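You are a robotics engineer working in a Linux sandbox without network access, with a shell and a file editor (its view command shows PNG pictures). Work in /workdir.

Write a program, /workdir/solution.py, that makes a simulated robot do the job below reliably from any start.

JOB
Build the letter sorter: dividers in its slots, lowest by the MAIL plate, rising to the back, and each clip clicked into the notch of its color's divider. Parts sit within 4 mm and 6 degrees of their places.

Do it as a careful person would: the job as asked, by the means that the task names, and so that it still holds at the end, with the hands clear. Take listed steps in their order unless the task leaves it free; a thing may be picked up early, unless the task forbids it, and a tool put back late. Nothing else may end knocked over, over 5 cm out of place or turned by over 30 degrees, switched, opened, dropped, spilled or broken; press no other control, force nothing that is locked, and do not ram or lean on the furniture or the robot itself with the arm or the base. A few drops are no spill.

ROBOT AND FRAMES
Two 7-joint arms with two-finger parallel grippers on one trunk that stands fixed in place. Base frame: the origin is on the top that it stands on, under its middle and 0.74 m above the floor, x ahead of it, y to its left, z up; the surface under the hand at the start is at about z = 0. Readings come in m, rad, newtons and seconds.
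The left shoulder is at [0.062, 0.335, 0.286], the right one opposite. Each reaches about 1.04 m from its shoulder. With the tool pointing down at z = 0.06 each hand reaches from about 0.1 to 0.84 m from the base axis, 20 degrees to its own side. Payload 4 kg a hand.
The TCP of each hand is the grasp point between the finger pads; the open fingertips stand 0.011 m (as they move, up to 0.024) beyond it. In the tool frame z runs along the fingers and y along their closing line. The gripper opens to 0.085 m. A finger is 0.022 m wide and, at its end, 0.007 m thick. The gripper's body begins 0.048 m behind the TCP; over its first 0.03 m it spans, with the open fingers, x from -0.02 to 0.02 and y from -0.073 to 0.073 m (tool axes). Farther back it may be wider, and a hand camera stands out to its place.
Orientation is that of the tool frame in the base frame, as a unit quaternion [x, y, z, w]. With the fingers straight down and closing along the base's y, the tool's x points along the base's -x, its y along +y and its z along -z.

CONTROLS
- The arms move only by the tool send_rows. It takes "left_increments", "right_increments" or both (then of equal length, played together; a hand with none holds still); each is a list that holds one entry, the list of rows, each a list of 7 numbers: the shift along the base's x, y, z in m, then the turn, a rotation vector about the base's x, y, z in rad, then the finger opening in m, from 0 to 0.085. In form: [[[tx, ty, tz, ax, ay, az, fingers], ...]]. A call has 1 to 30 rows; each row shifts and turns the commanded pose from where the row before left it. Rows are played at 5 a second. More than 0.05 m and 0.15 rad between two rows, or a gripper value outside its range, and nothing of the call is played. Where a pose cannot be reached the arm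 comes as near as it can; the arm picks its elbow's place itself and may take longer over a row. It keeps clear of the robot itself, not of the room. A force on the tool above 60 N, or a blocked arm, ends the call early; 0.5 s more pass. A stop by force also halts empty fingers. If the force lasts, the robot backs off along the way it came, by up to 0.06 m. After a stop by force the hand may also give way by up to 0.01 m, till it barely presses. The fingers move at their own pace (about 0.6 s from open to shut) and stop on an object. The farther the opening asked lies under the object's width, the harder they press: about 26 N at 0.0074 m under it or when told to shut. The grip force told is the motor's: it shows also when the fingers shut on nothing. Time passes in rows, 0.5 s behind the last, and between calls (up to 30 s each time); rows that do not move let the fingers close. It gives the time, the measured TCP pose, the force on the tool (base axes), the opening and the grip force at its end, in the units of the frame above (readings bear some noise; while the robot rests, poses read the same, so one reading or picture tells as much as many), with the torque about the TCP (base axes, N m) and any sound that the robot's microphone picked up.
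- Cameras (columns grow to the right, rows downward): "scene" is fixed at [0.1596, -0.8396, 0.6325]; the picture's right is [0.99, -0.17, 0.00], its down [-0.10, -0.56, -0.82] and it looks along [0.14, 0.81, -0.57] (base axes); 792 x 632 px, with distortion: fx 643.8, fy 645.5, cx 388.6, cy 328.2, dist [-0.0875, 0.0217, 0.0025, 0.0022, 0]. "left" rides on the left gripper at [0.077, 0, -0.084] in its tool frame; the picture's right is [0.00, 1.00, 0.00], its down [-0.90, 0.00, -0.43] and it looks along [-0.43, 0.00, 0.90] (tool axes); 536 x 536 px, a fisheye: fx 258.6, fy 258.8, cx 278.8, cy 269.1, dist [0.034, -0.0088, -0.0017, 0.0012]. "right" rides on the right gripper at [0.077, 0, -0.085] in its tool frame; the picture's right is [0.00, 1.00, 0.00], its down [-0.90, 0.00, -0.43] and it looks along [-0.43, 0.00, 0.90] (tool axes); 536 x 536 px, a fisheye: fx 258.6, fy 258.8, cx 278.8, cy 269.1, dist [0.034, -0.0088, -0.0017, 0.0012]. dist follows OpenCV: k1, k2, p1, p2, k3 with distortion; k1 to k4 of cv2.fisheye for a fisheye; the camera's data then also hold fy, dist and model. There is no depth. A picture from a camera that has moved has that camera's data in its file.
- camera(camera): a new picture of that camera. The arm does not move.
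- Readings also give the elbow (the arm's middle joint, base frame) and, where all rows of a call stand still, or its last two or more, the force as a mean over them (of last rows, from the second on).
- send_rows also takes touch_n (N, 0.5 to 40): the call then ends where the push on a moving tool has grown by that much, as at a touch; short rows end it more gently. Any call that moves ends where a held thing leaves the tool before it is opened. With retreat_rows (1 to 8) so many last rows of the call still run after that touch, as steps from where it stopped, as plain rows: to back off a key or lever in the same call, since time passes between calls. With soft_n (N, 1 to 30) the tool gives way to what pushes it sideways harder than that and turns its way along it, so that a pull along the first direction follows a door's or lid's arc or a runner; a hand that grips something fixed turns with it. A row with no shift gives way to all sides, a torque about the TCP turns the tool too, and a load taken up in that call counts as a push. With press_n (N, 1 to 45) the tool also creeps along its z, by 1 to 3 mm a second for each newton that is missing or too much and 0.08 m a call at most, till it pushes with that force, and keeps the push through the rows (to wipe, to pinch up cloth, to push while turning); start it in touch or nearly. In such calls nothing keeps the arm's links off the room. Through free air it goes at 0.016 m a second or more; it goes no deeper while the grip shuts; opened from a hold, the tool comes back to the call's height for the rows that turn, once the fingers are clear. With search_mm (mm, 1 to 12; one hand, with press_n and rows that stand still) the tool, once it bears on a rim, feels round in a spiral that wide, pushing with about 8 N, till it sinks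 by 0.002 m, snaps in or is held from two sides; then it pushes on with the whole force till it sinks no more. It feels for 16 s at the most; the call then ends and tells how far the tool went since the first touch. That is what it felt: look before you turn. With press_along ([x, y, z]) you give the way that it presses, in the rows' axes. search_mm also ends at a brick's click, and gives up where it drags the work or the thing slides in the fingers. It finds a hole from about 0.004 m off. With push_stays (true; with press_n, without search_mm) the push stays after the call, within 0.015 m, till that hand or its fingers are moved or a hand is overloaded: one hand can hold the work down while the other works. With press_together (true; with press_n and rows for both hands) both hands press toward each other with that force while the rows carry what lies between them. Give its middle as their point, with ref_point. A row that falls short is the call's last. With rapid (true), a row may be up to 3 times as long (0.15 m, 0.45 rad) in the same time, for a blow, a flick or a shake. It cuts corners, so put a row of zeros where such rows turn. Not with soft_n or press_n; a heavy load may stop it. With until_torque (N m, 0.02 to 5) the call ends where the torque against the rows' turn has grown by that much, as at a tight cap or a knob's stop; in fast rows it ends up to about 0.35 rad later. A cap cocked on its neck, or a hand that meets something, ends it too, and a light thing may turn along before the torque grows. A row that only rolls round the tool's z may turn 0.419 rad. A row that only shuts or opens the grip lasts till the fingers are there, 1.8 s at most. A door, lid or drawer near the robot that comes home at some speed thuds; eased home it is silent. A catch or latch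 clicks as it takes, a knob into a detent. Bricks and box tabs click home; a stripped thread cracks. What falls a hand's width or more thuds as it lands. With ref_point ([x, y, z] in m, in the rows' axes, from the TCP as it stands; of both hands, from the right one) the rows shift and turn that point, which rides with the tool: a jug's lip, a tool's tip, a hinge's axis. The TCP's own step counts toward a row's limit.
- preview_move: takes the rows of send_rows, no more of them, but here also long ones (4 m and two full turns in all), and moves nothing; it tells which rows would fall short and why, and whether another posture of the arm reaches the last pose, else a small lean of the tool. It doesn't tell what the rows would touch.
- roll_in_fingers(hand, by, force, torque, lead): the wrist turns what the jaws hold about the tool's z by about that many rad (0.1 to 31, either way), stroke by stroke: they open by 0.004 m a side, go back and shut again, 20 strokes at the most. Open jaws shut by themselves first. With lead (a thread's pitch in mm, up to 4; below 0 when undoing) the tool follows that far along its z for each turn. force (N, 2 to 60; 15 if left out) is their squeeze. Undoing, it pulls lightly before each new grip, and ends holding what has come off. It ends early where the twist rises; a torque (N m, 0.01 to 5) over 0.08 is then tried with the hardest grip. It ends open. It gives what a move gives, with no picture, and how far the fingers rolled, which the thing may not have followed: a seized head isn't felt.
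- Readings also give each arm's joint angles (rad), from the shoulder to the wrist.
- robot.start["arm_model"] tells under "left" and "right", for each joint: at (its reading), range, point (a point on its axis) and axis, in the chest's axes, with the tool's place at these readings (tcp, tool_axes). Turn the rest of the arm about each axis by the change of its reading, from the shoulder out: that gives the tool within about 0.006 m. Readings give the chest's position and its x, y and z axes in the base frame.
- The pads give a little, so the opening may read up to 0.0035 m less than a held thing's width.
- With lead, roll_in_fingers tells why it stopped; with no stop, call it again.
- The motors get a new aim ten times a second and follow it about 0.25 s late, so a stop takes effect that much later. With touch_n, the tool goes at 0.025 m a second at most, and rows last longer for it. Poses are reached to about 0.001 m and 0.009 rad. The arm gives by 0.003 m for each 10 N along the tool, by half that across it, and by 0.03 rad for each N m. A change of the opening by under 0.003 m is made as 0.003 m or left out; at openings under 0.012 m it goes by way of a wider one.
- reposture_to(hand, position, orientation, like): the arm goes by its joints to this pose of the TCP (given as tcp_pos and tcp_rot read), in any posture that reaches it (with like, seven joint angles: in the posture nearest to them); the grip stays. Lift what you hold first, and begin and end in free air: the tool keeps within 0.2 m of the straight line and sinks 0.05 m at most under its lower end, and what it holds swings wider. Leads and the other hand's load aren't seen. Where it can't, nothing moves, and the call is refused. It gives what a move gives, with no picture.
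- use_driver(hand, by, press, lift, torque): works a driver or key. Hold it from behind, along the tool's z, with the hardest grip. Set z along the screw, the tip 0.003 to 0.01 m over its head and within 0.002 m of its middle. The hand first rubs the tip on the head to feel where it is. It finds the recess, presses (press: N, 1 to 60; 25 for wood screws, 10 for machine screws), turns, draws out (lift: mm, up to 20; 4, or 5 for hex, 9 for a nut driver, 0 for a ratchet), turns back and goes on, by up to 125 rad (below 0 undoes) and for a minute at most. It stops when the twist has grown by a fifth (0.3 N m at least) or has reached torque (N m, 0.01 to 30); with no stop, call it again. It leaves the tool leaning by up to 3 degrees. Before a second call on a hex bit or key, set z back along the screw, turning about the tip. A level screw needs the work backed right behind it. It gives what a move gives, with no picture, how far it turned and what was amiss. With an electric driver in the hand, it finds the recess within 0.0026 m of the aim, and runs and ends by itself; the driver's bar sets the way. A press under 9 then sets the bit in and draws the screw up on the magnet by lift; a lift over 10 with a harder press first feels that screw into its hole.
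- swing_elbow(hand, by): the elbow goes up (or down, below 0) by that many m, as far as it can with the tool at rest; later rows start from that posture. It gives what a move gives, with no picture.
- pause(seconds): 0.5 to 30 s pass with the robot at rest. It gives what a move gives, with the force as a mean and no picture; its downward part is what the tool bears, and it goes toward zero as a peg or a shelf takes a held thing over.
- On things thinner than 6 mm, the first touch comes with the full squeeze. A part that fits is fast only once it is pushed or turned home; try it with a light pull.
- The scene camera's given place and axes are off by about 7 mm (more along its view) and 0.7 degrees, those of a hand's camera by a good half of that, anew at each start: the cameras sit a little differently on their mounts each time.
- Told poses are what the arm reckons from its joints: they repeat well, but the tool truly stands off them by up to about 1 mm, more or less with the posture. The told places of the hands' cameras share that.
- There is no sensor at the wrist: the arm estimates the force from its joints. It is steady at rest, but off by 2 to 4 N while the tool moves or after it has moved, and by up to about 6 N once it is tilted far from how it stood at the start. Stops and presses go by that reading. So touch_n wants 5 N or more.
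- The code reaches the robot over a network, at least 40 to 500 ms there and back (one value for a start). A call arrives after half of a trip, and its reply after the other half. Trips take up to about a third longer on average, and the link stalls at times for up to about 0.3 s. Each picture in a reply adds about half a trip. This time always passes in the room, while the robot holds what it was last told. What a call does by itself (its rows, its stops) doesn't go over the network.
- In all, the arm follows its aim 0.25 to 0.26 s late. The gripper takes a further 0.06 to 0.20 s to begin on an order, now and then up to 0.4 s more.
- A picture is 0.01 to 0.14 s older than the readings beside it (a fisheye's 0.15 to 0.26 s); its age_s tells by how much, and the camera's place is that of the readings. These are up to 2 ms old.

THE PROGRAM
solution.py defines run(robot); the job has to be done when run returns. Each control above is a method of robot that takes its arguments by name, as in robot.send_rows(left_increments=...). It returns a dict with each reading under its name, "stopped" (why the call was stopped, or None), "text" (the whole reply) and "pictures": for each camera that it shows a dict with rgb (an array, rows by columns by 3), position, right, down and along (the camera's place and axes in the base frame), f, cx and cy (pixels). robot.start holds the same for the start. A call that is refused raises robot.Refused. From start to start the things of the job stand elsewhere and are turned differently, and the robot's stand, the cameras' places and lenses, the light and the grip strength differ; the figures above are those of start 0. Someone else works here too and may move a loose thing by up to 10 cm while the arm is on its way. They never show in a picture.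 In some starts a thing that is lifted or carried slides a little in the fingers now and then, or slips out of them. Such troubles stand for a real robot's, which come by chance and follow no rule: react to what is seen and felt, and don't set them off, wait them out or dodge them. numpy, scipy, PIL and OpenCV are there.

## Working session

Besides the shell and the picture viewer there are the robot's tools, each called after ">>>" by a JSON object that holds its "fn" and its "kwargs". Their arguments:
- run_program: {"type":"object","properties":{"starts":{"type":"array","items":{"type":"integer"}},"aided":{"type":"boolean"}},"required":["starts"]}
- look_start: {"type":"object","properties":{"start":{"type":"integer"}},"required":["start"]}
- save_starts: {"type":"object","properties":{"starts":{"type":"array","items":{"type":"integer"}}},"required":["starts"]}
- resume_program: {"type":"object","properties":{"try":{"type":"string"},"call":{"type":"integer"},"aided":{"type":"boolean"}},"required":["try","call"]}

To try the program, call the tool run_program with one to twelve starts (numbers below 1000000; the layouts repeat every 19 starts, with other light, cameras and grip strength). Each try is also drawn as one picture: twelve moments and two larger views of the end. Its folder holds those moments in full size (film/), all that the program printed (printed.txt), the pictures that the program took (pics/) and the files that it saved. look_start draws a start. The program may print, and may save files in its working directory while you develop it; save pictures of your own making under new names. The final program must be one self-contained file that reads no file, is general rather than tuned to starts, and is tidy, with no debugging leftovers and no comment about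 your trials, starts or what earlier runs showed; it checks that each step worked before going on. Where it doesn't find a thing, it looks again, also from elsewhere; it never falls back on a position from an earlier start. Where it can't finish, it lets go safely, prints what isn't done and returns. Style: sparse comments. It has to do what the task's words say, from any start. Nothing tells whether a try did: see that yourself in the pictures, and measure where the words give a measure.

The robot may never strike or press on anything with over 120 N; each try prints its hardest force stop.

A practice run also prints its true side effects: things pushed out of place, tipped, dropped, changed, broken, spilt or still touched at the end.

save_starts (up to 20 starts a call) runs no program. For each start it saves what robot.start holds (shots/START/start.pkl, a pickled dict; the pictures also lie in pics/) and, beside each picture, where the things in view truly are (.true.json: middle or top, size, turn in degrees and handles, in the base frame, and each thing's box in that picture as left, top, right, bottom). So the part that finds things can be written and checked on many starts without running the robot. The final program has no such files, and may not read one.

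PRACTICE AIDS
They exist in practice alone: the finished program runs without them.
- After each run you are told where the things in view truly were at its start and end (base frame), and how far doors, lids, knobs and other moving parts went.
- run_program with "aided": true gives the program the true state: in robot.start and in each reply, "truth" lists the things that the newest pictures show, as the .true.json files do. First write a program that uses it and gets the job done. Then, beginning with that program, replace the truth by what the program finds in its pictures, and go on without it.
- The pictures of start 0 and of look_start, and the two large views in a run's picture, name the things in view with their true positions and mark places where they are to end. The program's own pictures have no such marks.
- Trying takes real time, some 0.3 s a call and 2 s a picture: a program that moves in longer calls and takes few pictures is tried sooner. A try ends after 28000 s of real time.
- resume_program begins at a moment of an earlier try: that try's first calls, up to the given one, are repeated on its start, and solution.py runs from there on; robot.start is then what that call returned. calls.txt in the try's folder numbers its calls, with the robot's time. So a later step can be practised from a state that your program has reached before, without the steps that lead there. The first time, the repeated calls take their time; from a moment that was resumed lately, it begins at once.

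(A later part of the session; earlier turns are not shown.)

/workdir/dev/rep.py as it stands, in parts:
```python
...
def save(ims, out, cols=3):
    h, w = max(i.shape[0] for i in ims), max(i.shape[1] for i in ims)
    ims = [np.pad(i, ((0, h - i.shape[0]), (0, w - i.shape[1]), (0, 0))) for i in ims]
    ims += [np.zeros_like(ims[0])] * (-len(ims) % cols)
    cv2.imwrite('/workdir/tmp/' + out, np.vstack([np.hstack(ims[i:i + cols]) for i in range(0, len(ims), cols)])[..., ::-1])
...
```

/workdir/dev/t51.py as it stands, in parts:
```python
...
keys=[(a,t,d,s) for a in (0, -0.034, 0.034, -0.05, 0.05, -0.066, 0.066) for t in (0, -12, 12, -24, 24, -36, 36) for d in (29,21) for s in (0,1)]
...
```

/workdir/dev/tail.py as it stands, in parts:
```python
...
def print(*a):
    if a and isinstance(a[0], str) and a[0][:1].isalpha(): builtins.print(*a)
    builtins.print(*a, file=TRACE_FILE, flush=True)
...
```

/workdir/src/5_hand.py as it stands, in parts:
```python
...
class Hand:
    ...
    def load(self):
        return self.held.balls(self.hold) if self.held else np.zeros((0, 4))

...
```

View /workdir/runs/033_start39/film.png

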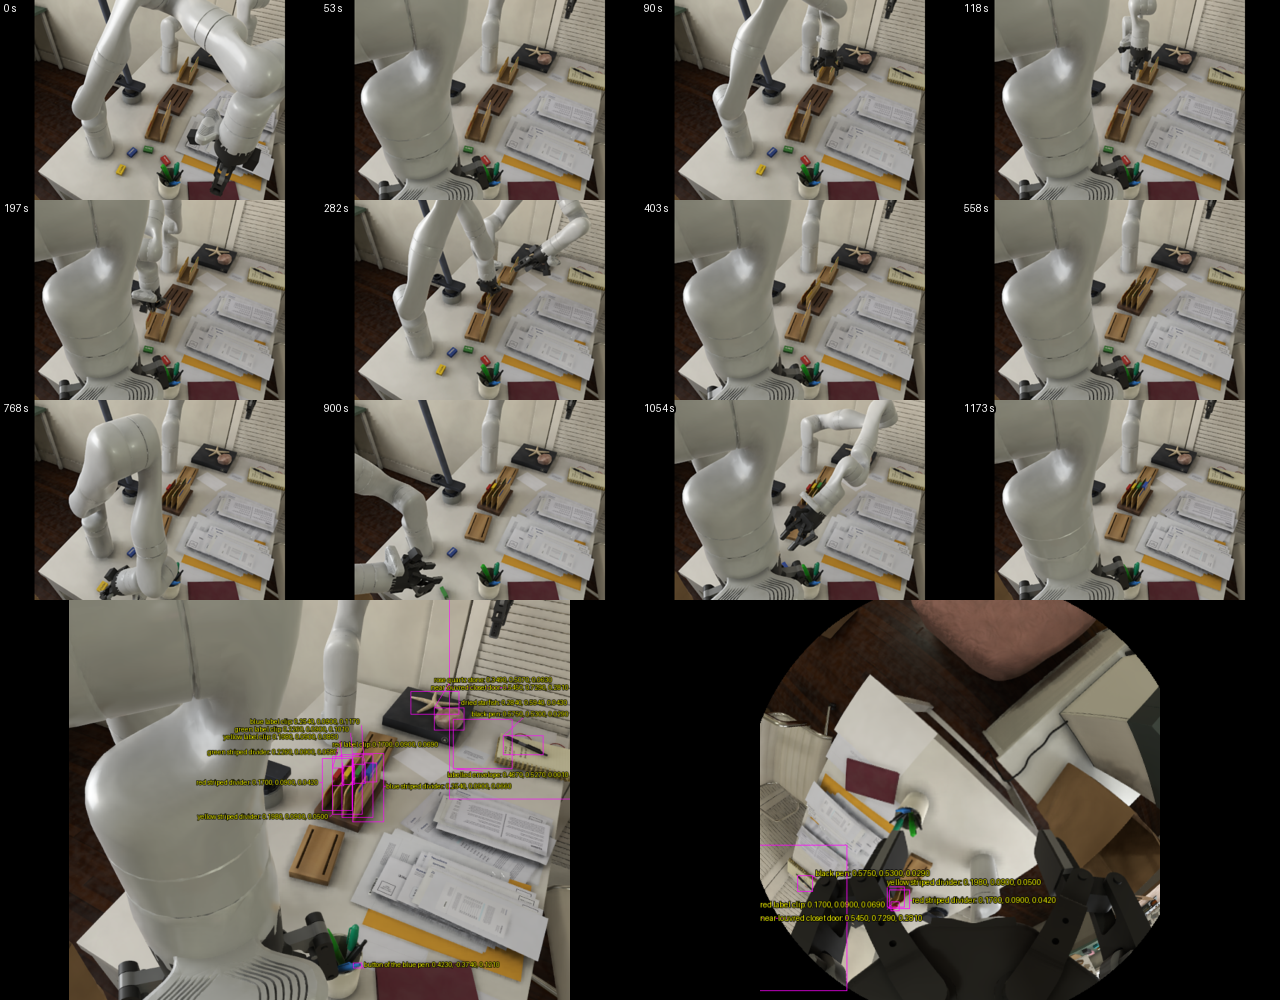

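>>> {"fn": "run_program", "kwargs": {"starts": [48,50,52,53,54,55,57,59], "aided": false}}

```text
start 48: the program ran to its end; ended at 1249 s after 568 calls; force stops 0; side effects: none; picture: runs/034_start48/film.png
truly, at the start (base frame, m): red striped divider middle [0.236, -0.073, 0.038], turned -69.0 degrees; yellow striped divider middle [0.212, 0.35, 0.046], turned -91.0 degrees; green striped divider middle [0.272, 0.349, 0.054], turned -91.0 degrees; blue striped divider middle [0.292, -0.051, 0.062], turned -69.0 degrees; red label clip middle [0.319, -0.2, 0.007], turned -42.0 degrees; yellow label clip middle [0.295, -0.298, 0.007], turned -36.0 degrees; green label clip middle [0.224, -0.331, 0.007], turned 79.0 degrees; blue label clip middle [0.223, -0.211, 0.007], turned 29.0 degrees; button of the rear black pen middle [0.467, -0.284, 0.121], slid to -0.0 (shut 0.0, open 0.006); button of the blue pen middle [0.473, -0.324, 0.121], slid to -0.0 (shut 0.0, open 0.006); teal marker cap middle [0.447, -0.278, 0.117], turned -164.0 degrees; button of the front black pen middle [0.402, -0.329, 0.127], slid to -0.0 (shut 0.0, open 0.006); button of the side black pen middle [0.447, -0.347, 0.12], slid to -0.0 (shut 0.0, open 0.006); green highlighter cap middle [0.411, -0.295, 0.107], turned -163.0 degrees; black pen middle [0.419, -0.304, 0.063], turned 170.0 degrees; black pen middle [0.447, -0.314, 0.06], turned 144.0 degrees
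truly, at the end (base frame, m): red striped divider middle [0.214, 0.135, 0.042], turned -92.0 degrees; yellow striped divider middle [0.242, 0.134, 0.05], turned -92.0 degrees; green striped divider middle [0.27, 0.133, 0.058], turned -92.0 degrees; blue striped divider middle [0.298, 0.132, 0.066], turned -92.0 degrees; red label clip middle [0.214, 0.135, 0.069], turned -93.0 degrees; yellow label clip middle [0.242, 0.134, 0.085], turned 88.0 degrees; green label clip middle [0.27, 0.133, 0.101], turned -92.0 degrees; blue label clip middle [0.298, 0.132, 0.117], turned 88.0 degrees; rose quartz stone middle [0.399, 0.557, 0.063], turned -85.0 degrees; near louvred closet door middle [0.595, 0.779, 0.281], turned to -0.0 degrees (shut 0.0, open 75.0); note sheet middle [0.38, 0.387, 0.0], its own corners [[0.331, 0.463, 0.0], [0.291, 0.371, 0.0], [0.428, 0.311, 0.0], [0.469, 0.402, 0.0]], 100% lying open; navy box lid middle [0.326, 0.616, 0.019], turned -92.0 degrees; dried starfish middle [0.334, 0.644, 0.043], turned -42.0 degrees; button of the side black pen middle [0.447, -0.347, 0.12], slid to -0.0 (shut 0.0, open 0.006); labelled envelope middle [0.517, 0.577, 0.001], turned -99.0 degrees; button of the front black pen middle [0.402, -0.329, 0.127], slid to -0.0 (shut 0.0, open 0.006)
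truly, parts that move: button of the rear black pen slides from 0 (shut) to 6 (open) mm: -0 at the start, -0 to -0 on the way, -0 at the end; button of the blue pen slides from 0 (shut) to 6 (open) mm: -0 at the start, -0 to -0 on the way, -0 at the end; button of the front black pen slides from 0 (shut) to 6 (open) mm: -0 at the start, -0 to -0 on the way, -0 at the end; button of the side black pen slides from 0 (shut) to 6 (open) mm: -0 at the start, -0 to -0 on the way, -0 at the end; near louvred closet door turns from 0 (shut) to 75 (open) degrees: -0 at the start, -0 to -0 on the way, -0 at the end
The letter sorter is built.

start 50: the program ran to its end; ended at 913 s after 477 calls; force stops 0; side effects: none; picture: runs/034_start50/film.png
truly, at the start (base frame, m): red striped divider middle [0.258, -0.086, 0.038], turned -95.0 degrees; yellow striped divider middle [0.211, 0.383, 0.046], turned -90.0 degrees; green striped divider middle [0.271, 0.382, 0.054], turned -90.0 degrees; blue striped divider middle [0.317, -0.091, 0.062], turned -95.0 degrees; red label clip middle [0.324, -0.279, 0.007], turned 120.0 degrees; yellow label clip middle [0.275, -0.293, 0.013], turned -95.0 degrees; green label clip middle [0.212, -0.353, 0.007], turned 162.0 degrees; blue label clip middle [0.267, -0.22, 0.013], turned -86.0 degrees; button of the front black pen middle [0.402, -0.329, 0.127], slid to -0.0 (shut 0.0, open 0.006); teal marker cap middle [0.447, -0.278, 0.117], turned -164.0 degrees; green highlighter cap middle [0.411, -0.295, 0.107], turned -163.0 degrees; button of the rear black pen middle [0.467, -0.284, 0.121], slid to -0.0 (shut 0.0, open 0.006); button of the side black pen middle [0.447, -0.347, 0.12], slid to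 -0.0 (shut 0.0, open 0.006); button of the blue pen middle [0.473, -0.324, 0.121], slid to -0.0 (shut 0.0, open 0.006); black pen middle [0.419, -0.304, 0.063], turned 170.0 degrees; black pen middle [0.427, -0.316, 0.06], turned 151.0 degrees
truly, at the end (base frame, m): red striped divider middle [0.214, 0.135, 0.042], turned -92.0 degrees; yellow striped divider middle [0.242, 0.134, 0.05], turned -92.0 degrees; green striped divider middle [0.27, 0.134, 0.058], turned -92.0 degrees; blue striped divider middle [0.298, 0.132, 0.066], turned -92.0 degrees; red label clip middle [0.214, 0.135, 0.069], turned 88.0 degrees; yellow label clip middle [0.242, 0.134, 0.085], turned -92.0 degrees; green label clip middle [0.27, 0.134, 0.101], turned 88.0 degrees; blue label clip middle [0.298, 0.132, 0.117], turned -92.0 degrees; rose quartz stone middle [0.399, 0.557, 0.063], turned -85.0 degrees; near louvred closet door middle [0.595, 0.779, 0.281], turned to -0.0 degrees (shut 0.0, open 75.0); note sheet middle [0.38, 0.387, 0.0], its own corners [[0.331, 0.463, 0.0], [0.291, 0.371, 0.0], [0.428, 0.311, 0.0], [0.469, 0.402, 0.0]], 100% lying open; navy box lid middle [0.326, 0.616, 0.019], turned -92.0 degrees; dried starfish middle [0.334, 0.644, 0.043], turned -42.0 degrees; button of the side black pen middle [0.447, -0.347, 0.12], slid to -0.0 (shut 0.0, open 0.006); labelled envelope middle [0.517, 0.577, 0.001], turned -99.0 degrees; button of the front black pen middle [0.402, -0.329, 0.127], slid to -0.0 (shut 0.0, open 0.006)
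truly, parts that move: button of the front black pen slides from 0 (shut) to 6 (open) mm: -0 at the start, -0 to -0 on the way, -0 at the end; button of the rear black pen slides from 0 (shut) to 6 (open) mm: -0 at the start, -0 to -0 on the way, -0 at the end; button of the side black pen slides from 0 (shut) to 6 (open) mm: -0 at the start, -0 to -0 on the way, -0 at the end; button of the blue pen slides from 0 (shut) to 6 (open) mm: -0 at the start, -0 to -0 on the way, -0 at the end; near louvred closet door turns from 0 (shut) to 75 (open) degrees: -0 at the start, -0 to -0 on the way, -0 at the end; top pages of the notebook turns from 0 (shut) to 178 (open) degrees: -0 at the start, -0 to -0 on the way, -0 at the end
The letter sorter is built.

start 52: the program ran to its end; ended at 1276 s after 624 calls; force stops 0; side effects: none; picture: runs/034_start52/film.png
truly, at the start (base frame, m): red striped divider middle [0.215, -0.175, 0.038], turned -90.0 degrees; yellow striped divider middle [0.21, 0.277, 0.046], turned -88.0 degrees; green striped divider middle [0.27, 0.279, 0.054], turned -88.0 degrees; blue striped divider middle [0.275, -0.175, 0.062], turned -90.0 degrees; red label clip middle [0.334, -0.134, 0.007], turned 62.0 degrees; yellow label clip middle [0.251, -0.415, 0.007], turned 21.0 degrees; green label clip middle [0.351, -0.297, 0.007], turned -26.0 degrees; blue label clip middle [0.249, -0.324, 0.007], turned 153.0 degrees; teal marker cap middle [0.447, -0.378, 0.117], turned -164.0 degrees; button of the rear black pen middle [0.467, -0.384, 0.121], slid to -0.0 (shut 0.0, open 0.006); button of the blue pen middle [0.473, -0.424, 0.121], slid to -0.0 (shut 0.0, open 0.006); green highlighter cap middle [0.411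, -0.395, 0.107], turned -163.0 degrees; button of the front black pen middle [0.402, -0.429, 0.127], slid to -0.0 (shut 0.0, open 0.006); button of the side black pen middle [0.447, -0.447, 0.12], slid to -0.0 (shut 0.0, open 0.006); black pen middle [0.419, -0.404, 0.063], turned 170.0 degrees; black pen middle [0.447, -0.414, 0.06], turned 144.0 degrees
truly, at the end (base frame, m): red striped divider middle [0.22, 0.037, 0.042], turned -90.0 degrees; yellow striped divider middle [0.248, 0.038, 0.05], turned -90.0 degrees; green striped divider middle [0.276, 0.038, 0.058], turned -90.0 degrees; blue striped divider middle [0.304, 0.039, 0.066], turned -90.0 degrees; red label clip middle [0.22, 0.037, 0.069], turned 90.0 degrees; yellow label clip middle [0.248, 0.038, 0.085], turned -90.0 degrees; green label clip middle [0.276, 0.038, 0.101], turned -90.0 degrees; blue label clip middle [0.304, 0.039, 0.117], turned -90.0 degrees; near louvred closet door middle [0.595, 0.679, 0.281], turned to -0.0 degrees (shut 0.0, open 75.0); rose quartz stone middle [0.399, 0.457, 0.063], turned -85.0 degrees; button of the front black pen middle [0.402, -0.429, 0.127], slid to -0.0 (shut 0.0, open 0.006); button of the side black pen middle [0.447, -0.447, 0.12], slid to -0.0 (shut 0.0, open 0.006); dried starfish middle [0.334, 0.544, 0.043], turned -42.0 degrees; navy box lid middle [0.326, 0.516, 0.019], turned -92.0 degrees; button of the blue pen middle [0.473, -0.424, 0.121], slid to -0.0 (shut 0.0, open 0.006); green highlighter cap middle [0.411, -0.395, 0.107], turned -163.0 degrees
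truly, parts that move: button of the rear black pen slides from 0 (shut) to 6 (open) mm: -0 at the start, -0 to -0 on the way, -0 at the end; button of the blue pen slides from 0 (shut) to 6 (open) mm: -0 at the start, -0 to -0 on the way, -0 at the end; button of the front black pen slides from 0 (shut) to 6 (open) mm: -0 at the start, -0 to -0 on the way, -0 at the end; button of the side black pen slides from 0 (shut) to 6 (open) mm: -0 at the start, -0 to -0 on the way, -0 at the end; near louvred closet door turns from 0 (shut) to 75 (open) degrees: -0 at the start, -0 to -0 on the way, -0 at the end
Looking again: the yellow divider slipped out of the fingers.
Looking again: the yellow clip slipped out of the fingers.
The letter sorter is built.

start 53: the program ran to its end; ended at 1284 s after 587 calls; force stops 0; side effects: shred bag was pushed out of place; picture: runs/034_start53/film.png
truly, at the start (base frame, m): red striped divider middle [0.221, -0.172, 0.038], turned -90.0 degrees; yellow striped divider middle [0.215, 0.255, 0.046], turned -90.0 degrees; green striped divider middle [0.275, 0.255, 0.054], turned -90.0 degrees; blue striped divider middle [0.281, -0.172, 0.062], turned -90.0 degrees; red label clip middle [0.341, -0.259, 0.007], turned 159.0 degrees; yellow label clip middle [0.219, -0.366, 0.007], turned 69.0 degrees; green label clip middle [0.282, -0.34, 0.007], turned 92.0 degrees; blue label clip middle [0.216, -0.305, 0.007], turned -28.0 degrees; button of the blue pen middle [0.473, -0.424, 0.121], slid to -0.0 (shut 0.0, open 0.006); button of the side black pen middle [0.447, -0.447, 0.12], slid to -0.0 (shut 0.0, open 0.006); button of the rear black pen middle [0.467, -0.384, 0.121], slid to -0.0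 (shut 0.0, open 0.006); button of the front black pen middle [0.402, -0.429, 0.127], slid to -0.0 (shut 0.0, open 0.006); teal marker cap middle [0.447, -0.378, 0.117], turned -164.0 degrees; green highlighter cap middle [0.411, -0.395, 0.107], turned -163.0 degrees; black pen middle [0.447, -0.414, 0.06], turned 144.0 degrees; blue pen middle [0.437, -0.422, 0.061], turned 152.0 degrees
truly, at the end (base frame, m): red striped divider middle [0.222, 0.041, 0.042], turned -91.0 degrees; yellow striped divider middle [0.25, 0.04, 0.05], turned -91.0 degrees; green striped divider middle [0.278, 0.04, 0.058], turned -91.0 degrees; blue striped divider middle [0.306, 0.04, 0.066], turned -90.0 degrees; red label clip middle [0.222, 0.041, 0.069], turned -90.0 degrees; yellow label clip middle [0.25, 0.04, 0.085], turned -90.0 degrees; green label clip middle [0.278, 0.04, 0.101], turned 90.0 degrees; blue label clip middle [0.306, 0.04, 0.117], turned -91.0 degrees; near louvred closet door middle [0.595, 0.679, 0.281], turned to -0.0 degrees (shut 0.0, open 75.0); rose quartz stone middle [0.399, 0.457, 0.063], turned -85.0 degrees; button of the front black pen middle [0.402, -0.429, 0.127], slid to -0.0 (shut 0.0, open 0.006); button of the side black pen middle [0.447, -0.447, 0.12], slid to -0.0 (shut 0.0, open 0.006); dried starfish middle [0.334, 0.544, 0.043], turned -42.0 degrees; navy box lid middle [0.326, 0.516, 0.019], turned -92.0 degrees; button of the blue pen middle [0.473, -0.424, 0.121], slid to -0.0 (shut 0.0, open 0.006); green highlighter cap middle [0.411, -0.395, 0.107], turned -163.0 degrees
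truly, parts that move: button of the blue pen slides from 0 (shut) to 6 (open) mm: -0 at the start, -0 to -0 on the way, -0 at the end; button of the side black pen slides from 0 (shut) to 6 (open) mm: -0 at the start, -0 to -0 on the way, -0 at the end; button of the rear black pen slides from 0 (shut) to 6 (open) mm: -0 at the start, -0 to -0 on the way, -0 at the end; button of the front black pen slides from 0 (shut) to 6 (open) mm: -0 at the start, -0 to -0 on the way, -0 at the end; near louvred closet door turns from 0 (shut) to 75 (open) degrees: -0 at the start, -0 to -0 on the way, -0 at the end
The letter sorter is built.

start 54: the program ran to its end; ended at 1586 s after 728 calls; force stops 0; side effects: none; picture: runs/034_start54/film.png
truly, at the start (base frame, m): red striped divider middle [0.274, -0.116, 0.038], turned -97.0 degrees; yellow striped divider middle [0.213, 0.339, 0.046], turned -90.0 degrees; green striped divider middle [0.273, 0.339, 0.054], turned -90.0 degrees; blue striped divider middle [0.334, -0.123, 0.062], turned -97.0 degrees; red label clip middle [0.28, -0.249, 0.007], turned -50.0 degrees; yellow label clip middle [0.216, -0.371, 0.007], turned 133.0 degrees; green label clip middle [0.323, -0.318, 0.007], turned 96.0 degrees; blue label clip middle [0.206, -0.203, 0.007], turned -50.0 degrees; teal marker cap middle [0.447, -0.278, 0.117], turned -164.0 degrees; button of the rear black pen middle [0.467, -0.284, 0.121], slid to -0.0 (shut 0.0, open 0.006); button of the front black pen middle [0.402, -0.329, 0.127], slid to -0.0 (shut 0.0, open 0.006); green highlighter cap middle [0.411, -0.295, 0.107], turned -163.0 degrees; button of the blue pen middle [0.473, -0.324, 0.121], slid to -0.0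 (shut 0.0, open 0.006); button of the side black pen middle [0.447, -0.347, 0.12], slid to -0.0 (shut 0.0, open 0.006); stapled clinic bill middle [0.565, 0.193, 0.002], turned 76.0 degrees; water bill envelope middle [0.596, 0.205, 0.021], turned 1.0 degrees
truly, at the end (base frame, m): red striped divider middle [0.22, 0.14, 0.042], turned -90.0 degrees; yellow striped divider middle [0.248, 0.14, 0.05], turned -90.0 degrees; green striped divider middle [0.276, 0.14, 0.058], turned -90.0 degrees; blue striped divider middle [0.304, 0.14, 0.066], turned -90.0 degrees; red label clip middle [0.22, 0.14, 0.069], turned 90.0 degrees; yellow label clip middle [0.248, 0.14, 0.085], turned 90.0 degrees; green label clip middle [0.276, 0.14, 0.101], turned -90.0 degrees; blue label clip middle [0.304, 0.14, 0.117], turned 90.0 degrees; rose quartz stone middle [0.398, 0.557, 0.063], turned -85.0 degrees; near louvred closet door middle [0.595, 0.779, 0.281], turned to -0.0 degrees (shut 0.0, open 75.0); note sheet middle [0.38, 0.387, 0.0], its own corners [[0.331, 0.463, 0.0], [0.291, 0.371, 0.0], [0.428, 0.311, 0.0], [0.469, 0.403, 0.0]], 100% lying open; navy box lid middle [0.326, 0.616, 0.019], turned -92.0 degrees; dried starfish middle [0.334, 0.644, 0.043], turned -42.0 degrees; button of the side black pen middle [0.447, -0.347, 0.12], slid to -0.0 (shut 0.0, open 0.006); labelled envelope middle [0.517, 0.577, 0.001], turned -99.0 degrees; button of the front black pen middle [0.402, -0.329, 0.127], slid to -0.0 (shut 0.0, open 0.006)
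truly, parts that move: button of the rear black pen slides from 0 (shut) to 6 (open) mm: -0 at the start, -0 to -0 on the way, -0 at the end; button of the front black pen slides from 0 (shut) to 6 (open) mm: -0 at the start, -0 to -0 on the way, -0 at the end; button of the blue pen slides from 0 (shut) to 6 (open) mm: -0 at the start, -0 to -0 on the way, -0 at the end; button of the side black pen slides from 0 (shut) to 6 (open) mm: -0 at the start, -0 to -0 on the way, -0 at the end; near louvred closet door turns from 0 (shut) to 75 (open) degrees: -0 at the start, -0 to -0 on the way, -0 at the end
Looking again: the blue divider slipped out of the fingers.
Looking again: the red clip slipped out of the fingers.
The letter sorter is built.

start 55: the program ran to its end; ended at 1039 s after 508 calls; force stops 0; side effects: none; picture: runs/034_start55/film.png
truly, at the start (base frame, m): red striped divider middle [0.286, -0.182, 0.038], turned -88.0 degrees; yellow striped divider middle [0.206, 0.268, 0.046], turned -94.0 degrees; green striped divider middle [0.266, 0.263, 0.054], turned -94.0 degrees; blue striped divider middle [0.346, -0.18, 0.062], turned -88.0 degrees; red label clip middle [0.361, -0.401, 0.007], turned 91.0 degrees; yellow label clip middle [0.307, -0.396, 0.013], turned -98.0 degrees; green label clip middle [0.361, -0.488, 0.007], turned 34.0 degrees; blue label clip middle [0.314, -0.324, 0.013], turned -114.0 degrees; button of the side black pen middle [0.447, -0.447, 0.12], slid to -0.0 (shut 0.0, open 0.006); button of the front black pen middle [0.402, -0.429, 0.127], slid to -0.0 (shut 0.0, open 0.006); button of the blue pen middle [0.473, -0.424, 0.121], slid to -0.0 (shut 0.0, open 0.006); letter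 sorter base middle [0.262, 0.04, 0.012], turned -90.0 degrees; green highlighter cap middle [0.411, -0.395, 0.107], turned -163.0 degrees; button of the rear black pen middle [0.467, -0.384, 0.121], slid to -0.0 (shut 0.0, open 0.006); teal marker cap middle [0.447, -0.378, 0.117], turned -164.0 degrees; divider holder middle [0.316, -0.181, 0.01], turned -88.0 degrees
truly, at the end (base frame, m): red striped divider middle [0.223, 0.038, 0.042], turned -91.0 degrees; yellow striped divider middle [0.251, 0.038, 0.05], turned -91.0 degrees; green striped divider middle [0.28, 0.037, 0.058], turned -91.0 degrees; blue striped divider middle [0.307, 0.037, 0.066], turned -91.0 degrees; red label clip middle [0.223, 0.038, 0.069], turned -91.0 degrees; yellow label clip middle [0.251, 0.038, 0.085], turned -91.0 degrees; green label clip middle [0.28, 0.037, 0.101], turned 89.0 degrees; blue label clip middle [0.307, 0.037, 0.117], turned -91.0 degrees; near louvred closet door middle [0.595, 0.679, 0.281], turned to -0.0 degrees (shut 0.0, open 75.0); rose quartz stone middle [0.399, 0.457, 0.063], turned -85.0 degrees; button of the front black pen middle [0.402, -0.429, 0.127], slid to -0.0 (shut 0.0, open 0.006); button of the side black pen middle [0.447, -0.447, 0.12], slid to -0.0 (shut 0.0, open 0.006); dried starfish middle [0.334, 0.544, 0.043], turned -42.0 degrees; navy box lid middle [0.326, 0.516, 0.019], turned -92.0 degrees; button of the blue pen middle [0.473, -0.424, 0.121], slid to -0.0 (shut 0.0, open 0.006); green highlighter cap middle [0.411, -0.395, 0.107], turned -163.0 degrees
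truly, parts that move: button of the side black pen slides from 0 (shut) to 6 (open) mm: -0 at the start, -0 to -0 on the way, -0 at the end; button of the front black pen slides from 0 (shut) to 6 (open) mm: -0 at the start, -0 to -0 on the way, -0 at the end; button of the blue pen slides from 0 (shut) to 6 (open) mm: -0 at the start, -0 to -0 on the way, -0 at the end; button of the rear black pen slides from 0 (shut) to 6 (open) mm: -0 at the start, -0 to -0 on the way, -0 at the end; near louvred closet door turns from 0 (shut) to 75 (open) degrees: -0 at the start, -0 to -0 on the way, -0 at the end
The letter sorter is built.

start 57: the program ran to its end; ended at 1517 s after 748 calls; force stops 0; side effects: none; picture: runs/034_start57/film.png
truly, at the start (base frame, m): red striped divider middle [0.203, -0.107, 0.038], turned -102.0 degrees; yellow striped divider middle [0.165, 0.323, 0.046], turned -89.0 degrees; green striped divider middle [0.225, 0.324, 0.054], turned -89.0 degrees; blue striped divider middle [0.261, -0.12, 0.062], turned -102.0 degrees; red label clip middle [0.252, -0.286, 0.007], turned 34.0 degrees; yellow label clip middle [0.171, -0.353, 0.007], turned 90.0 degrees; green label clip middle [0.25, -0.398, 0.007], turned 123.0 degrees; blue label clip middle [0.196, -0.269, 0.007], turned -107.0 degrees; button of the blue pen middle [0.423, -0.374, 0.121], slid to -0.0 (shut 0.0, open 0.006); button of the side black pen middle [0.397, -0.397, 0.12], slid to -0.0 (shut 0.0, open 0.006); button of the rear black pen middle [0.417, -0.334, 0.121], slid to -0.0 (shut 0.0, open 0.006); teal marker cap middle [0.397, -0.328, 0.117], turned -164.0 degrees; button of the front black pen middle [0.352, -0.379,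 0.127], slid to -0.0 (shut 0.0, open 0.006); green highlighter cap middle [0.361, -0.345, 0.107], turned -163.0 degrees; black pen middle [0.397, -0.364, 0.06], turned 144.0 degrees; blue pen middle [0.387, -0.372, 0.061], turned 152.0 degrees
truly, at the end (base frame, m): red striped divider middle [0.17, 0.09, 0.042], turned -90.0 degrees; yellow striped divider middle [0.198, 0.09, 0.05], turned -90.0 degrees; green striped divider middle [0.226, 0.09, 0.058], turned -90.0 degrees; blue striped divider middle [0.254, 0.09, 0.066], turned -90.0 degrees; red label clip middle [0.17, 0.09, 0.069], turned 90.0 degrees; yellow label clip middle [0.198, 0.09, 0.085], turned 90.0 degrees; green label clip middle [0.226, 0.09, 0.101], turned -90.0 degrees; blue label clip middle [0.254, 0.09, 0.117], turned 90.0 degrees; near louvred closet door middle [0.545, 0.729, 0.281], turned to -0.0 degrees (shut 0.0, open 75.0); rose quartz stone middle [0.349, 0.507, 0.063], turned -85.0 degrees; button of the side black pen middle [0.397, -0.397, 0.12], slid to -0.0 (shut 0.0, open 0.006); button of the front black pen middle [0.352, -0.379, 0.127], slid to -0.0 (shut 0.0, open 0.006); labelled envelope middle [0.467, 0.527, 0.001], turned -99.0 degrees; button of the blue pen middle [0.423, -0.374, 0.121], slid to -0.0 (shut 0.0, open 0.006); black pen middle [0.575, 0.53, 0.029], turned -66.0 degrees; dried starfish middle [0.284, 0.594, 0.043], turned -42.0 degrees
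truly, parts that move: button of the blue pen slides from 0 (shut) to 6 (open) mm: -0 at the start, -0 to -0 on the way, -0 at the end; button of the side black pen slides from 0 (shut) to 6 (open) mm: -0 at the start, -0 to -0 on the way, -0 at the end; button of the rear black pen slides from 0 (shut) to 6 (open) mm: -0 at the start, -0 to -0 on the way, -0 at the end; button of the front black pen slides from 0 (shut) to 6 (open) mm: -0 at the start, -0 to -0 on the way, -0 at the end; near louvred closet door turns from 0 (shut) to 75 (open) degrees: -0 at the start, -0 to -0 on the way, -0 at the end; top pages of the notebook turns from 0 (shut) to 178 (open) degrees: -0 at the start, -0 to -0 on the way, -0 at the end
Looking again: the yellow clip is not where it was.
Looking again: the green clip slipped out of the fingers.
The letter sorter is built.

start 59: the program ran to its end; ended at 1383 s after 688 calls; force stops 0; side effects: none; picture: runs/034_start59/film.png
truly, at the start (base frame, m): red striped divider middle [0.181, -0.005, 0.038], turned -106.0 degrees; yellow striped divider middle [0.157, 0.392, 0.046], turned -86.0 degrees; green striped divider middle [0.217, 0.395, 0.054], turned -86.0 degrees; blue striped divider middle [0.239, -0.022, 0.062], turned -106.0 degrees; red label clip middle [0.277, -0.174, 0.007], turned 69.0 degrees; yellow label clip middle [0.163, -0.338, 0.007], turned 173.0 degrees; green label clip middle [0.281, -0.295, 0.007], turned 115.0 degrees; blue label clip middle [0.221, -0.141, 0.007], turned 10.0 degrees; button of the rear black pen middle [0.417, -0.234, 0.121], slid to -0.0 (shut 0.0, open 0.006); teal marker cap middle [0.397, -0.228, 0.117], turned -164.0 degrees; button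 of the blue pen middle [0.423, -0.274, 0.121], slid to -0.0 (shut 0.0, open 0.006); green highlighter cap middle [0.361, -0.245, 0.107], turned -163.0 degrees; folded receipt middle [0.548, 0.261, 0.022], turned 0.0 degrees; folded reminder middle [0.558, 0.26, 0.025], turned -1.0 degrees; water bill envelope middle [0.546, 0.255, 0.021], turned 1.0 degrees; gas bill envelope middle [0.558, 0.238, 0.019], turned 2.0 degrees
truly, at the end (base frame, m): red striped divider middle [0.17, 0.19, 0.042], turned -90.0 degrees; yellow striped divider middle [0.198, 0.191, 0.05], turned 90.0 degrees; green striped divider middle [0.226, 0.191, 0.058], turned -90.0 degrees; blue striped divider middle [0.254, 0.191, 0.066], turned -90.0 degrees; red label clip middle [0.17, 0.19, 0.069], turned -90.0 degrees; yellow label clip middle [0.198, 0.191, 0.085], turned 90.0 degrees; green label clip middle [0.226, 0.191, 0.101], turned 90.0 degrees; blue label clip middle [0.254, 0.191, 0.117], turned 90.0 degrees; rose quartz stone middle [0.349, 0.607, 0.063], turned -85.0 degrees; note sheet middle [0.33, 0.437, 0.0], its own corners [[0.281, 0.513, 0.0], [0.241, 0.421, 0.0], [0.378, 0.361, 0.0], [0.419, 0.452, 0.0]], 100% lying open; near louvred closet door middle [0.545, 0.829, 0.281], turned to -0.0 degrees (shut 0.0, open 75.0); paper shredder middle [0.185, -0.9, 0.173], turned -90.0 degrees; shredder switch middle [0.11, -0.883, 0.352], slid to 0.0 (shut 0.0, open 0.036); phone bill envelope middle [0.559, 0.296, 0.017], turned -3.0 degrees; labelled envelope middle [0.467, 0.627, 0.001], turned -99.0 degrees; rent notice envelope middle [0.557, 0.284, 0.015], turned 0.0 degrees
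truly, parts that move: button of the rear black pen slides from 0 (shut) to 6 (open) mm: -0 at the start, -0 to -0 on the way, -0 at the end; button of the blue pen slides from 0 (shut) to 6 (open) mm: -0 at the start, -0 to -0 on the way, -0 at the end; button of the front black pen slides from 0 (shut) to 6 (open) mm: -0 at the start, -0 to -0 on the way, -0 at the end; button of the side black pen slides from 0 (shut) to 6 (open) mm: -0 at the start, -0 to -0 on the way, -0 at the end; near louvred closet door turns from 0 (shut) to 75 (open) degrees: -0 at the start, -0 to -0 on the way, -0 at the end; shredder switch slides from 0 (shut) to 36 (open) mm: 0 at the start, 0 to 0 on the way, 0 at the end
Looking again: the red clip slipped out of the fingers.
The letter sorter is built.
```

```bash
cd /workdir && ls runs/034_start53 runs/034_start53/film && ls runs/034_start53/pics | wc -l && head -c 1500 runs/034_start53/calls.txt && echo ... && grep -rl -i "shred bag" shots runs/*/ --include=*.json --include=*.txt 2>/dev/null | head -20
```

```text
runs/034_start53:
calls.txt
film
film.png
pics
printed.txt
solution.py

runs/034_start53/film:
00_0s.png
01_48s.png
02_95s.png
03_139s.png
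04_229s.png
05_331s.png
06_412s.png
07_577s.png
08_792s.png
09_978s.png
10_1146s.png
11_1284s.png
184
1 7.2 s reposture_to
2 14.5 s reposture_to
3 15.8 s pause
4 16.1 s camera
5 24.4 s reposture_to
6 25.7 s pause
7 26.0 s camera
8 34.1 s reposture_to
9 35.4 s pause
10 35.8 s camera
11 38.7 s reposture_to
12 40.0 s pause
13 40.3 s camera
14 48.0 s reposture_to
15 49.4 s pause
16 49.8 s camera
17 57.9 s reposture_to
18 60.0 s reposture_to
19 61.3 s pause
20 61.6 s camera
21 64.4 s reposture_to
22 65.8 s pause
23 66.2 s camera
24 69.4 s reposture_to
25 70.8 s pause
26 71.1 s camera
27 78.7 s reposture_to
28 80.0 s pause
29 80.3 s camera
30 87.4 s reposture_to
31 94.8 s reposture_to
32 96.1 s pause
33 96.5 s camera
34 98.9 s reposture_to
35 100.2 s pause
36 100.6 s camera
37 105.5 s reposture_to
38 106.9 s pause
39 107.3 s camera
40 113.8 s reposture_to
41 115.3 s pause
42 115.8 s camera
43 122.2 s reposture_to
44 124.0 s reposture_to
45 131.0 s reposture_to
46 132.3 s pause
47 132.6 s camera
48 136.1 s reposture_to
49 138.7 s reposture_to
50 140.1 s pause
51 140.4 s camera
52 147.4 s reposture_to
53 150.7 s reposture_to
54 152.0 s pause
55 152.3 s camera
56 154.3 s reposture_to
57 155.6 s pause
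58 156.0 s camera
59 160.7 s reposture_to
60 192.5 s send_rows
61 197.6 s reposture_to
62 198.9 s pause
63 199.3 s camera
64 200.0 s preview_move
65 204.9 s send_rows
66 206.3 s pause
67 206.6 s camera
68 209.5 s send_rows
69 210.5 s send_rows
70 211.6 s send_rows
71 212.6 s send_rows
72 214.0 s send_rows
73 214.4 s preview_move
74 216.1 s send_rows
75 220.5 s send_rows
76 221.8 s send_ro...
```

View /workdir/runs/034_start53/film.png

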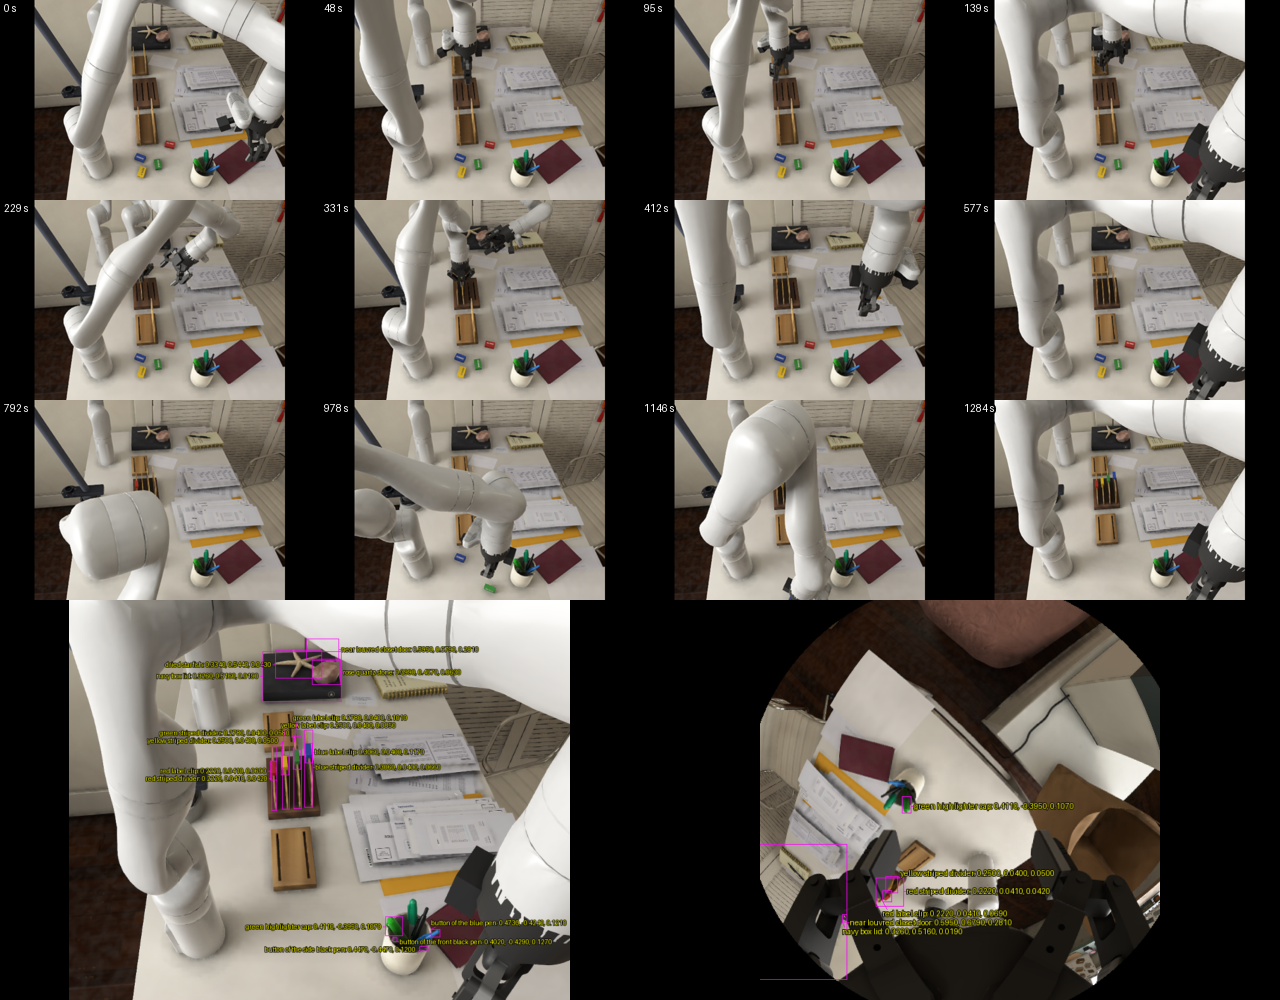

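```bash
cd /workdir && ls shots | head -30 && python - <<'E'
import json,glob
names={}
for f in glob.glob('shots/*/**/*.true.json',recursive=True)+glob.glob('start0/**/*.true.json',recursive=True):
    d=json.load(open(f))
    items=d if isinstance(d,list) else d.get('things',d)
    for it in items:
        if isinstance(it,dict) and any(k in it.get('name','') for k in ('bag','shred','cabinet','box','printer','chair')):
            names.setdefault(it['name'],[]).append((f,it))
for k,v in names.items(): print(k,len(v),v[0])
E
ls runs/034_start53/pics | head -8; cat runs/034_start53/pics/$(ls runs/034_start53/pics | grep json | sed -n 5p)
```

```text
0
1
10
11
12
13
14
15
16
17
18
2
3
4
5
6
7
8
9
000_left.json
000_left.png
000_right.json
000_right.png
000_scene.json
000_scene.png
006_right.json
006_right.png
{"position": [0.251, -0.42, 0.3497], "right": [-0.0035, 1.0, -0.0005], "down": [0.8901, 0.0033, 0.4558], "along": [0.4558, 0.0011, -0.8901], "f": 258.6, "cx": 278.8, "cy": 269.1, "fy": 258.8, "dist": [0.034, -0.0088, -0.0017, 0.0012], "model": "fisheye", "age_s": 0.175}
```

```bash
cd /workdir && ls shots/15 shots/15/pics; python - <<'E'
import json,glob
f=glob.glob('shots/15/**/*.true.json',recursive=True)
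print(f)
d=json.load(open(f[0])); print(type(d), (list(d.keys()) if isinstance(d,dict) else d[0]))
names=set()
for f in glob.glob('shots/*/**/*.true.json',recursive=True):
    d=json.load(open(f))
    items=d if isinstance(d,list) else next((v for v in d.values() if isinstance(v,list)),[])
    for it in items:
        names.add(it.get('name') or it.get('thing') or str(it)[:40])
print(sorted(names))
E
python - <<'E'
import json,glob,numpy as np
for f in sorted(glob.glob('/workdir/runs/034_start53/pics/*_right.json')):
    d=json.load(open(f)); print(f.split('/')[-1], np.round(d['position'],2), np.round(d['along'],2))
E
```

```text
shots/15:
pics
start.pkl

shots/15/pics:
000_left.json
000_left.png
000_left.true.json
000_right.json
000_right.png
000_right.true.json
000_scene.json
000_scene.png
000_scene.true.json
['shots/15/pics/000_scene.true.json', 'shots/15/pics/000_right.true.json', 'shots/15/pics/000_left.true.json']
<class 'dict'> ['time_s', 'things']
['bank notice envelope', 'black pen', 'blue label clip', 'blue pen', 'blue striped divider', 'button of the blue pen', 'button of the front black pen', 'button of the rear black pen', 'button of the side black pen', 'folded receipt', 'folded reminder', 'green highlighter cap', 'green label clip', 'green striped divider', 'red label clip', 'red striped divider', 'stapled course notes', 'stapled loan statement', 'teal marker cap', 'yellow label clip', 'yellow striped divider']
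000_right.json [ 0.43 -0.44  0.38] [ 0.43 -0.   -0.9 ]
006_right.json [ 0.45 -0.42  0.35] [-0.38  0.21 -0.9 ]
010_right.json [ 0.25 -0.42  0.35] [ 0.46  0.   -0.89]
014_right.json [ 0.3  -0.25  0.35] [-0.43  0.   -0.9 ]
018_right.json [ 0.45 -0.14  0.35] [-0.38 -0.22 -0.9 ]
022_right.json [ 0.19 -0.1   0.35] [ 0.43 -0.   -0.9 ]
045_right.json [0.18 0.04 0.27] [ 0.37 -0.22 -0.9 ]
049_right.json [0.26 0.11 0.27] [ 0.22 -0.38 -0.9 ]
053_right.json [0.37 0.02 0.27] [-0.38 -0.22 -0.9 ]
057_right.json [ 0.26 -0.03  0.27] [-0.22  0.37 -0.9 ]
105_right.json [ 0.46 -0.    0.22] [-0.85 -0.13 -0.52]
115_right.json [ 0.46 -0.    0.22] [-0.85 -0.13 -0.52]
125_right.json [0.22 0.33 0.32] [-0.   -0.43 -0.9 ]
130_right.json [0.22 0.33 0.21] [-0.   -0.43 -0.9 ]
146_right.json [0.27 0.12 0.21] [-0.01 -0.43 -0.9 ]
157_right.json [0.25 0.12 0.17] [ 0.01 -0.42 -0.91]
167_right.json [0.28 0.33 0.33] [ 0.   -0.43 -0.9 ]
171_right.json [0.28 0.33 0.23] [-0.01 -0.43 -0.9 ]
185_right.json [0.3  0.12 0.22] [-0.   -0.44 -0.9 ]
195_right.json [0.28 0.12 0.19] [-0.   -0.43 -0.9 ]
230_right.json [ 0.52 -0.01  0.23] [-0.87 -0.21 -0.44]
240_right.json [ 0.52 -0.01  0.23] [-0.87 -0.21 -0.44]
248_right.json [ 0.47 -0.38  0.35] [-0.37  0.21 -0.9 ]
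251_right.json [ 0.27 -0.38  0.35] [-0.4   0.   -0.92]
254_right.json [ 0.32 -0.21  0.35] [-0.43  0.   -0.9 ]
257_right.json [ 0.47 -0.1   0.35] [-0.37 -0.22 -0.9 ]
261_right.json [ 0.21 -0.06  0.35] [ 0.43 -0.   -0.9 ]
264_right.json [0.27 0.01 0.35] [ 0.43 -0.   -0.9 ]
288_right.json [ 0.36 -0.23  0.29] [-0.16 -0.42 -0.89]
292_right.json [ 0.37 -0.19  0.16] [-0.16 -0.42 -0.89]
317_right.json [ 0.36 -0.49  0.26] [-0.5   0.29 -0.81]
322_right.json [ 0.37 -0.5   0.15] [-0.5   0.29 -0.81]
335_right.json [0.22 0.13 0.19] [-0.01 -0.58 -0.81]
381_right.json [ 0.2  -0.46  0.29] [-0.39  0.22 -0.89]
385_right.json [ 0.23 -0.48  0.17] [-0.39  0.23 -0.89]
409_right.json [ 0.32 -0.54  0.26] [-0.5   0.29 -0.81]
413_right.json [ 0.32 -0.54  0.15] [-0.5   0.29 -0.81]
424_right.json [0.25 0.13 0.21] [-0.   -0.58 -0.81]
467_right.json [ 0.44 -0.22  0.2 ] [-0.45 -0.77 -0.45]
472_right.json [ 0.46 -0.19  0.08] [-0.44 -0.78 -0.44]
490_right.json [ 0.25 -0.4   0.28] [ 0.37 -0.22 -0.9 ]
495_right.json [ 0.25 -0.4   0.17] [ 0.37 -0.21 -0.9 ]
507_right.json [0.28 0.12 0.24] [ 0.   -0.43 -0.9 ]
520_right.json [ 0.32 -0.36  0.22] [-0.73  0.38 -0.57]
524_right.json [ 0.34 -0.37  0.1 ] [-0.73  0.38 -0.57]
547_right.json [ 0.2  -0.5   0.29] [ 0.23  0.39 -0.89]
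552_right.json [ 0.18 -0.53  0.17] [ 0.22  0.39 -0.9 ]
575_right.json [ 0.34 -0.53  0.26] [-0.5   0.29 -0.81]
579_right.json [ 0.35 -0.53  0.15] [-0.5   0.28 -0.82]
595_right.json [0.31 0.13 0.24] [-0.01 -0.58 -0.81]
607_right.json [ 0.43 -0.46  0.35] [-0.54  0.   -0.84]
610_right.json [ 0.23 -0.46  0.35] [ 0.43  0.   -0.9 ]
614_right.json [ 0.28 -0.29  0.35] [-0.37  0.22 -0.9 ]
617_right.json [ 0.43 -0.18  0.35] [-0.55 -0.   -0.84]
620_right.json [ 0.17 -0.14  0.35] [ 0.43  0.   -0.9 ]
623_right.json [ 0.24 -0.07  0.35] [ 0.43  0.   -0.9 ]
```

```bash
cd /workdir && python - <<'E'
from PIL import Image, ImageDraw
names=['000','006','010','248','251','317','409','547','575','607','610','381']
W=400
im=Image.new('RGB',(4*W,3*W))
for i,n in enumerate(names):
    p=Image.open(f'runs/034_start53/pics/{n}_right.png').resize((W,W))
    ImageDraw.Draw(p).text((4,4),n,fill='yellow')
    im.paste(p,((i%4)*W,(i//4)*W))
im.save('/tmp/bag.png')
E
```

```text
(no output)
```

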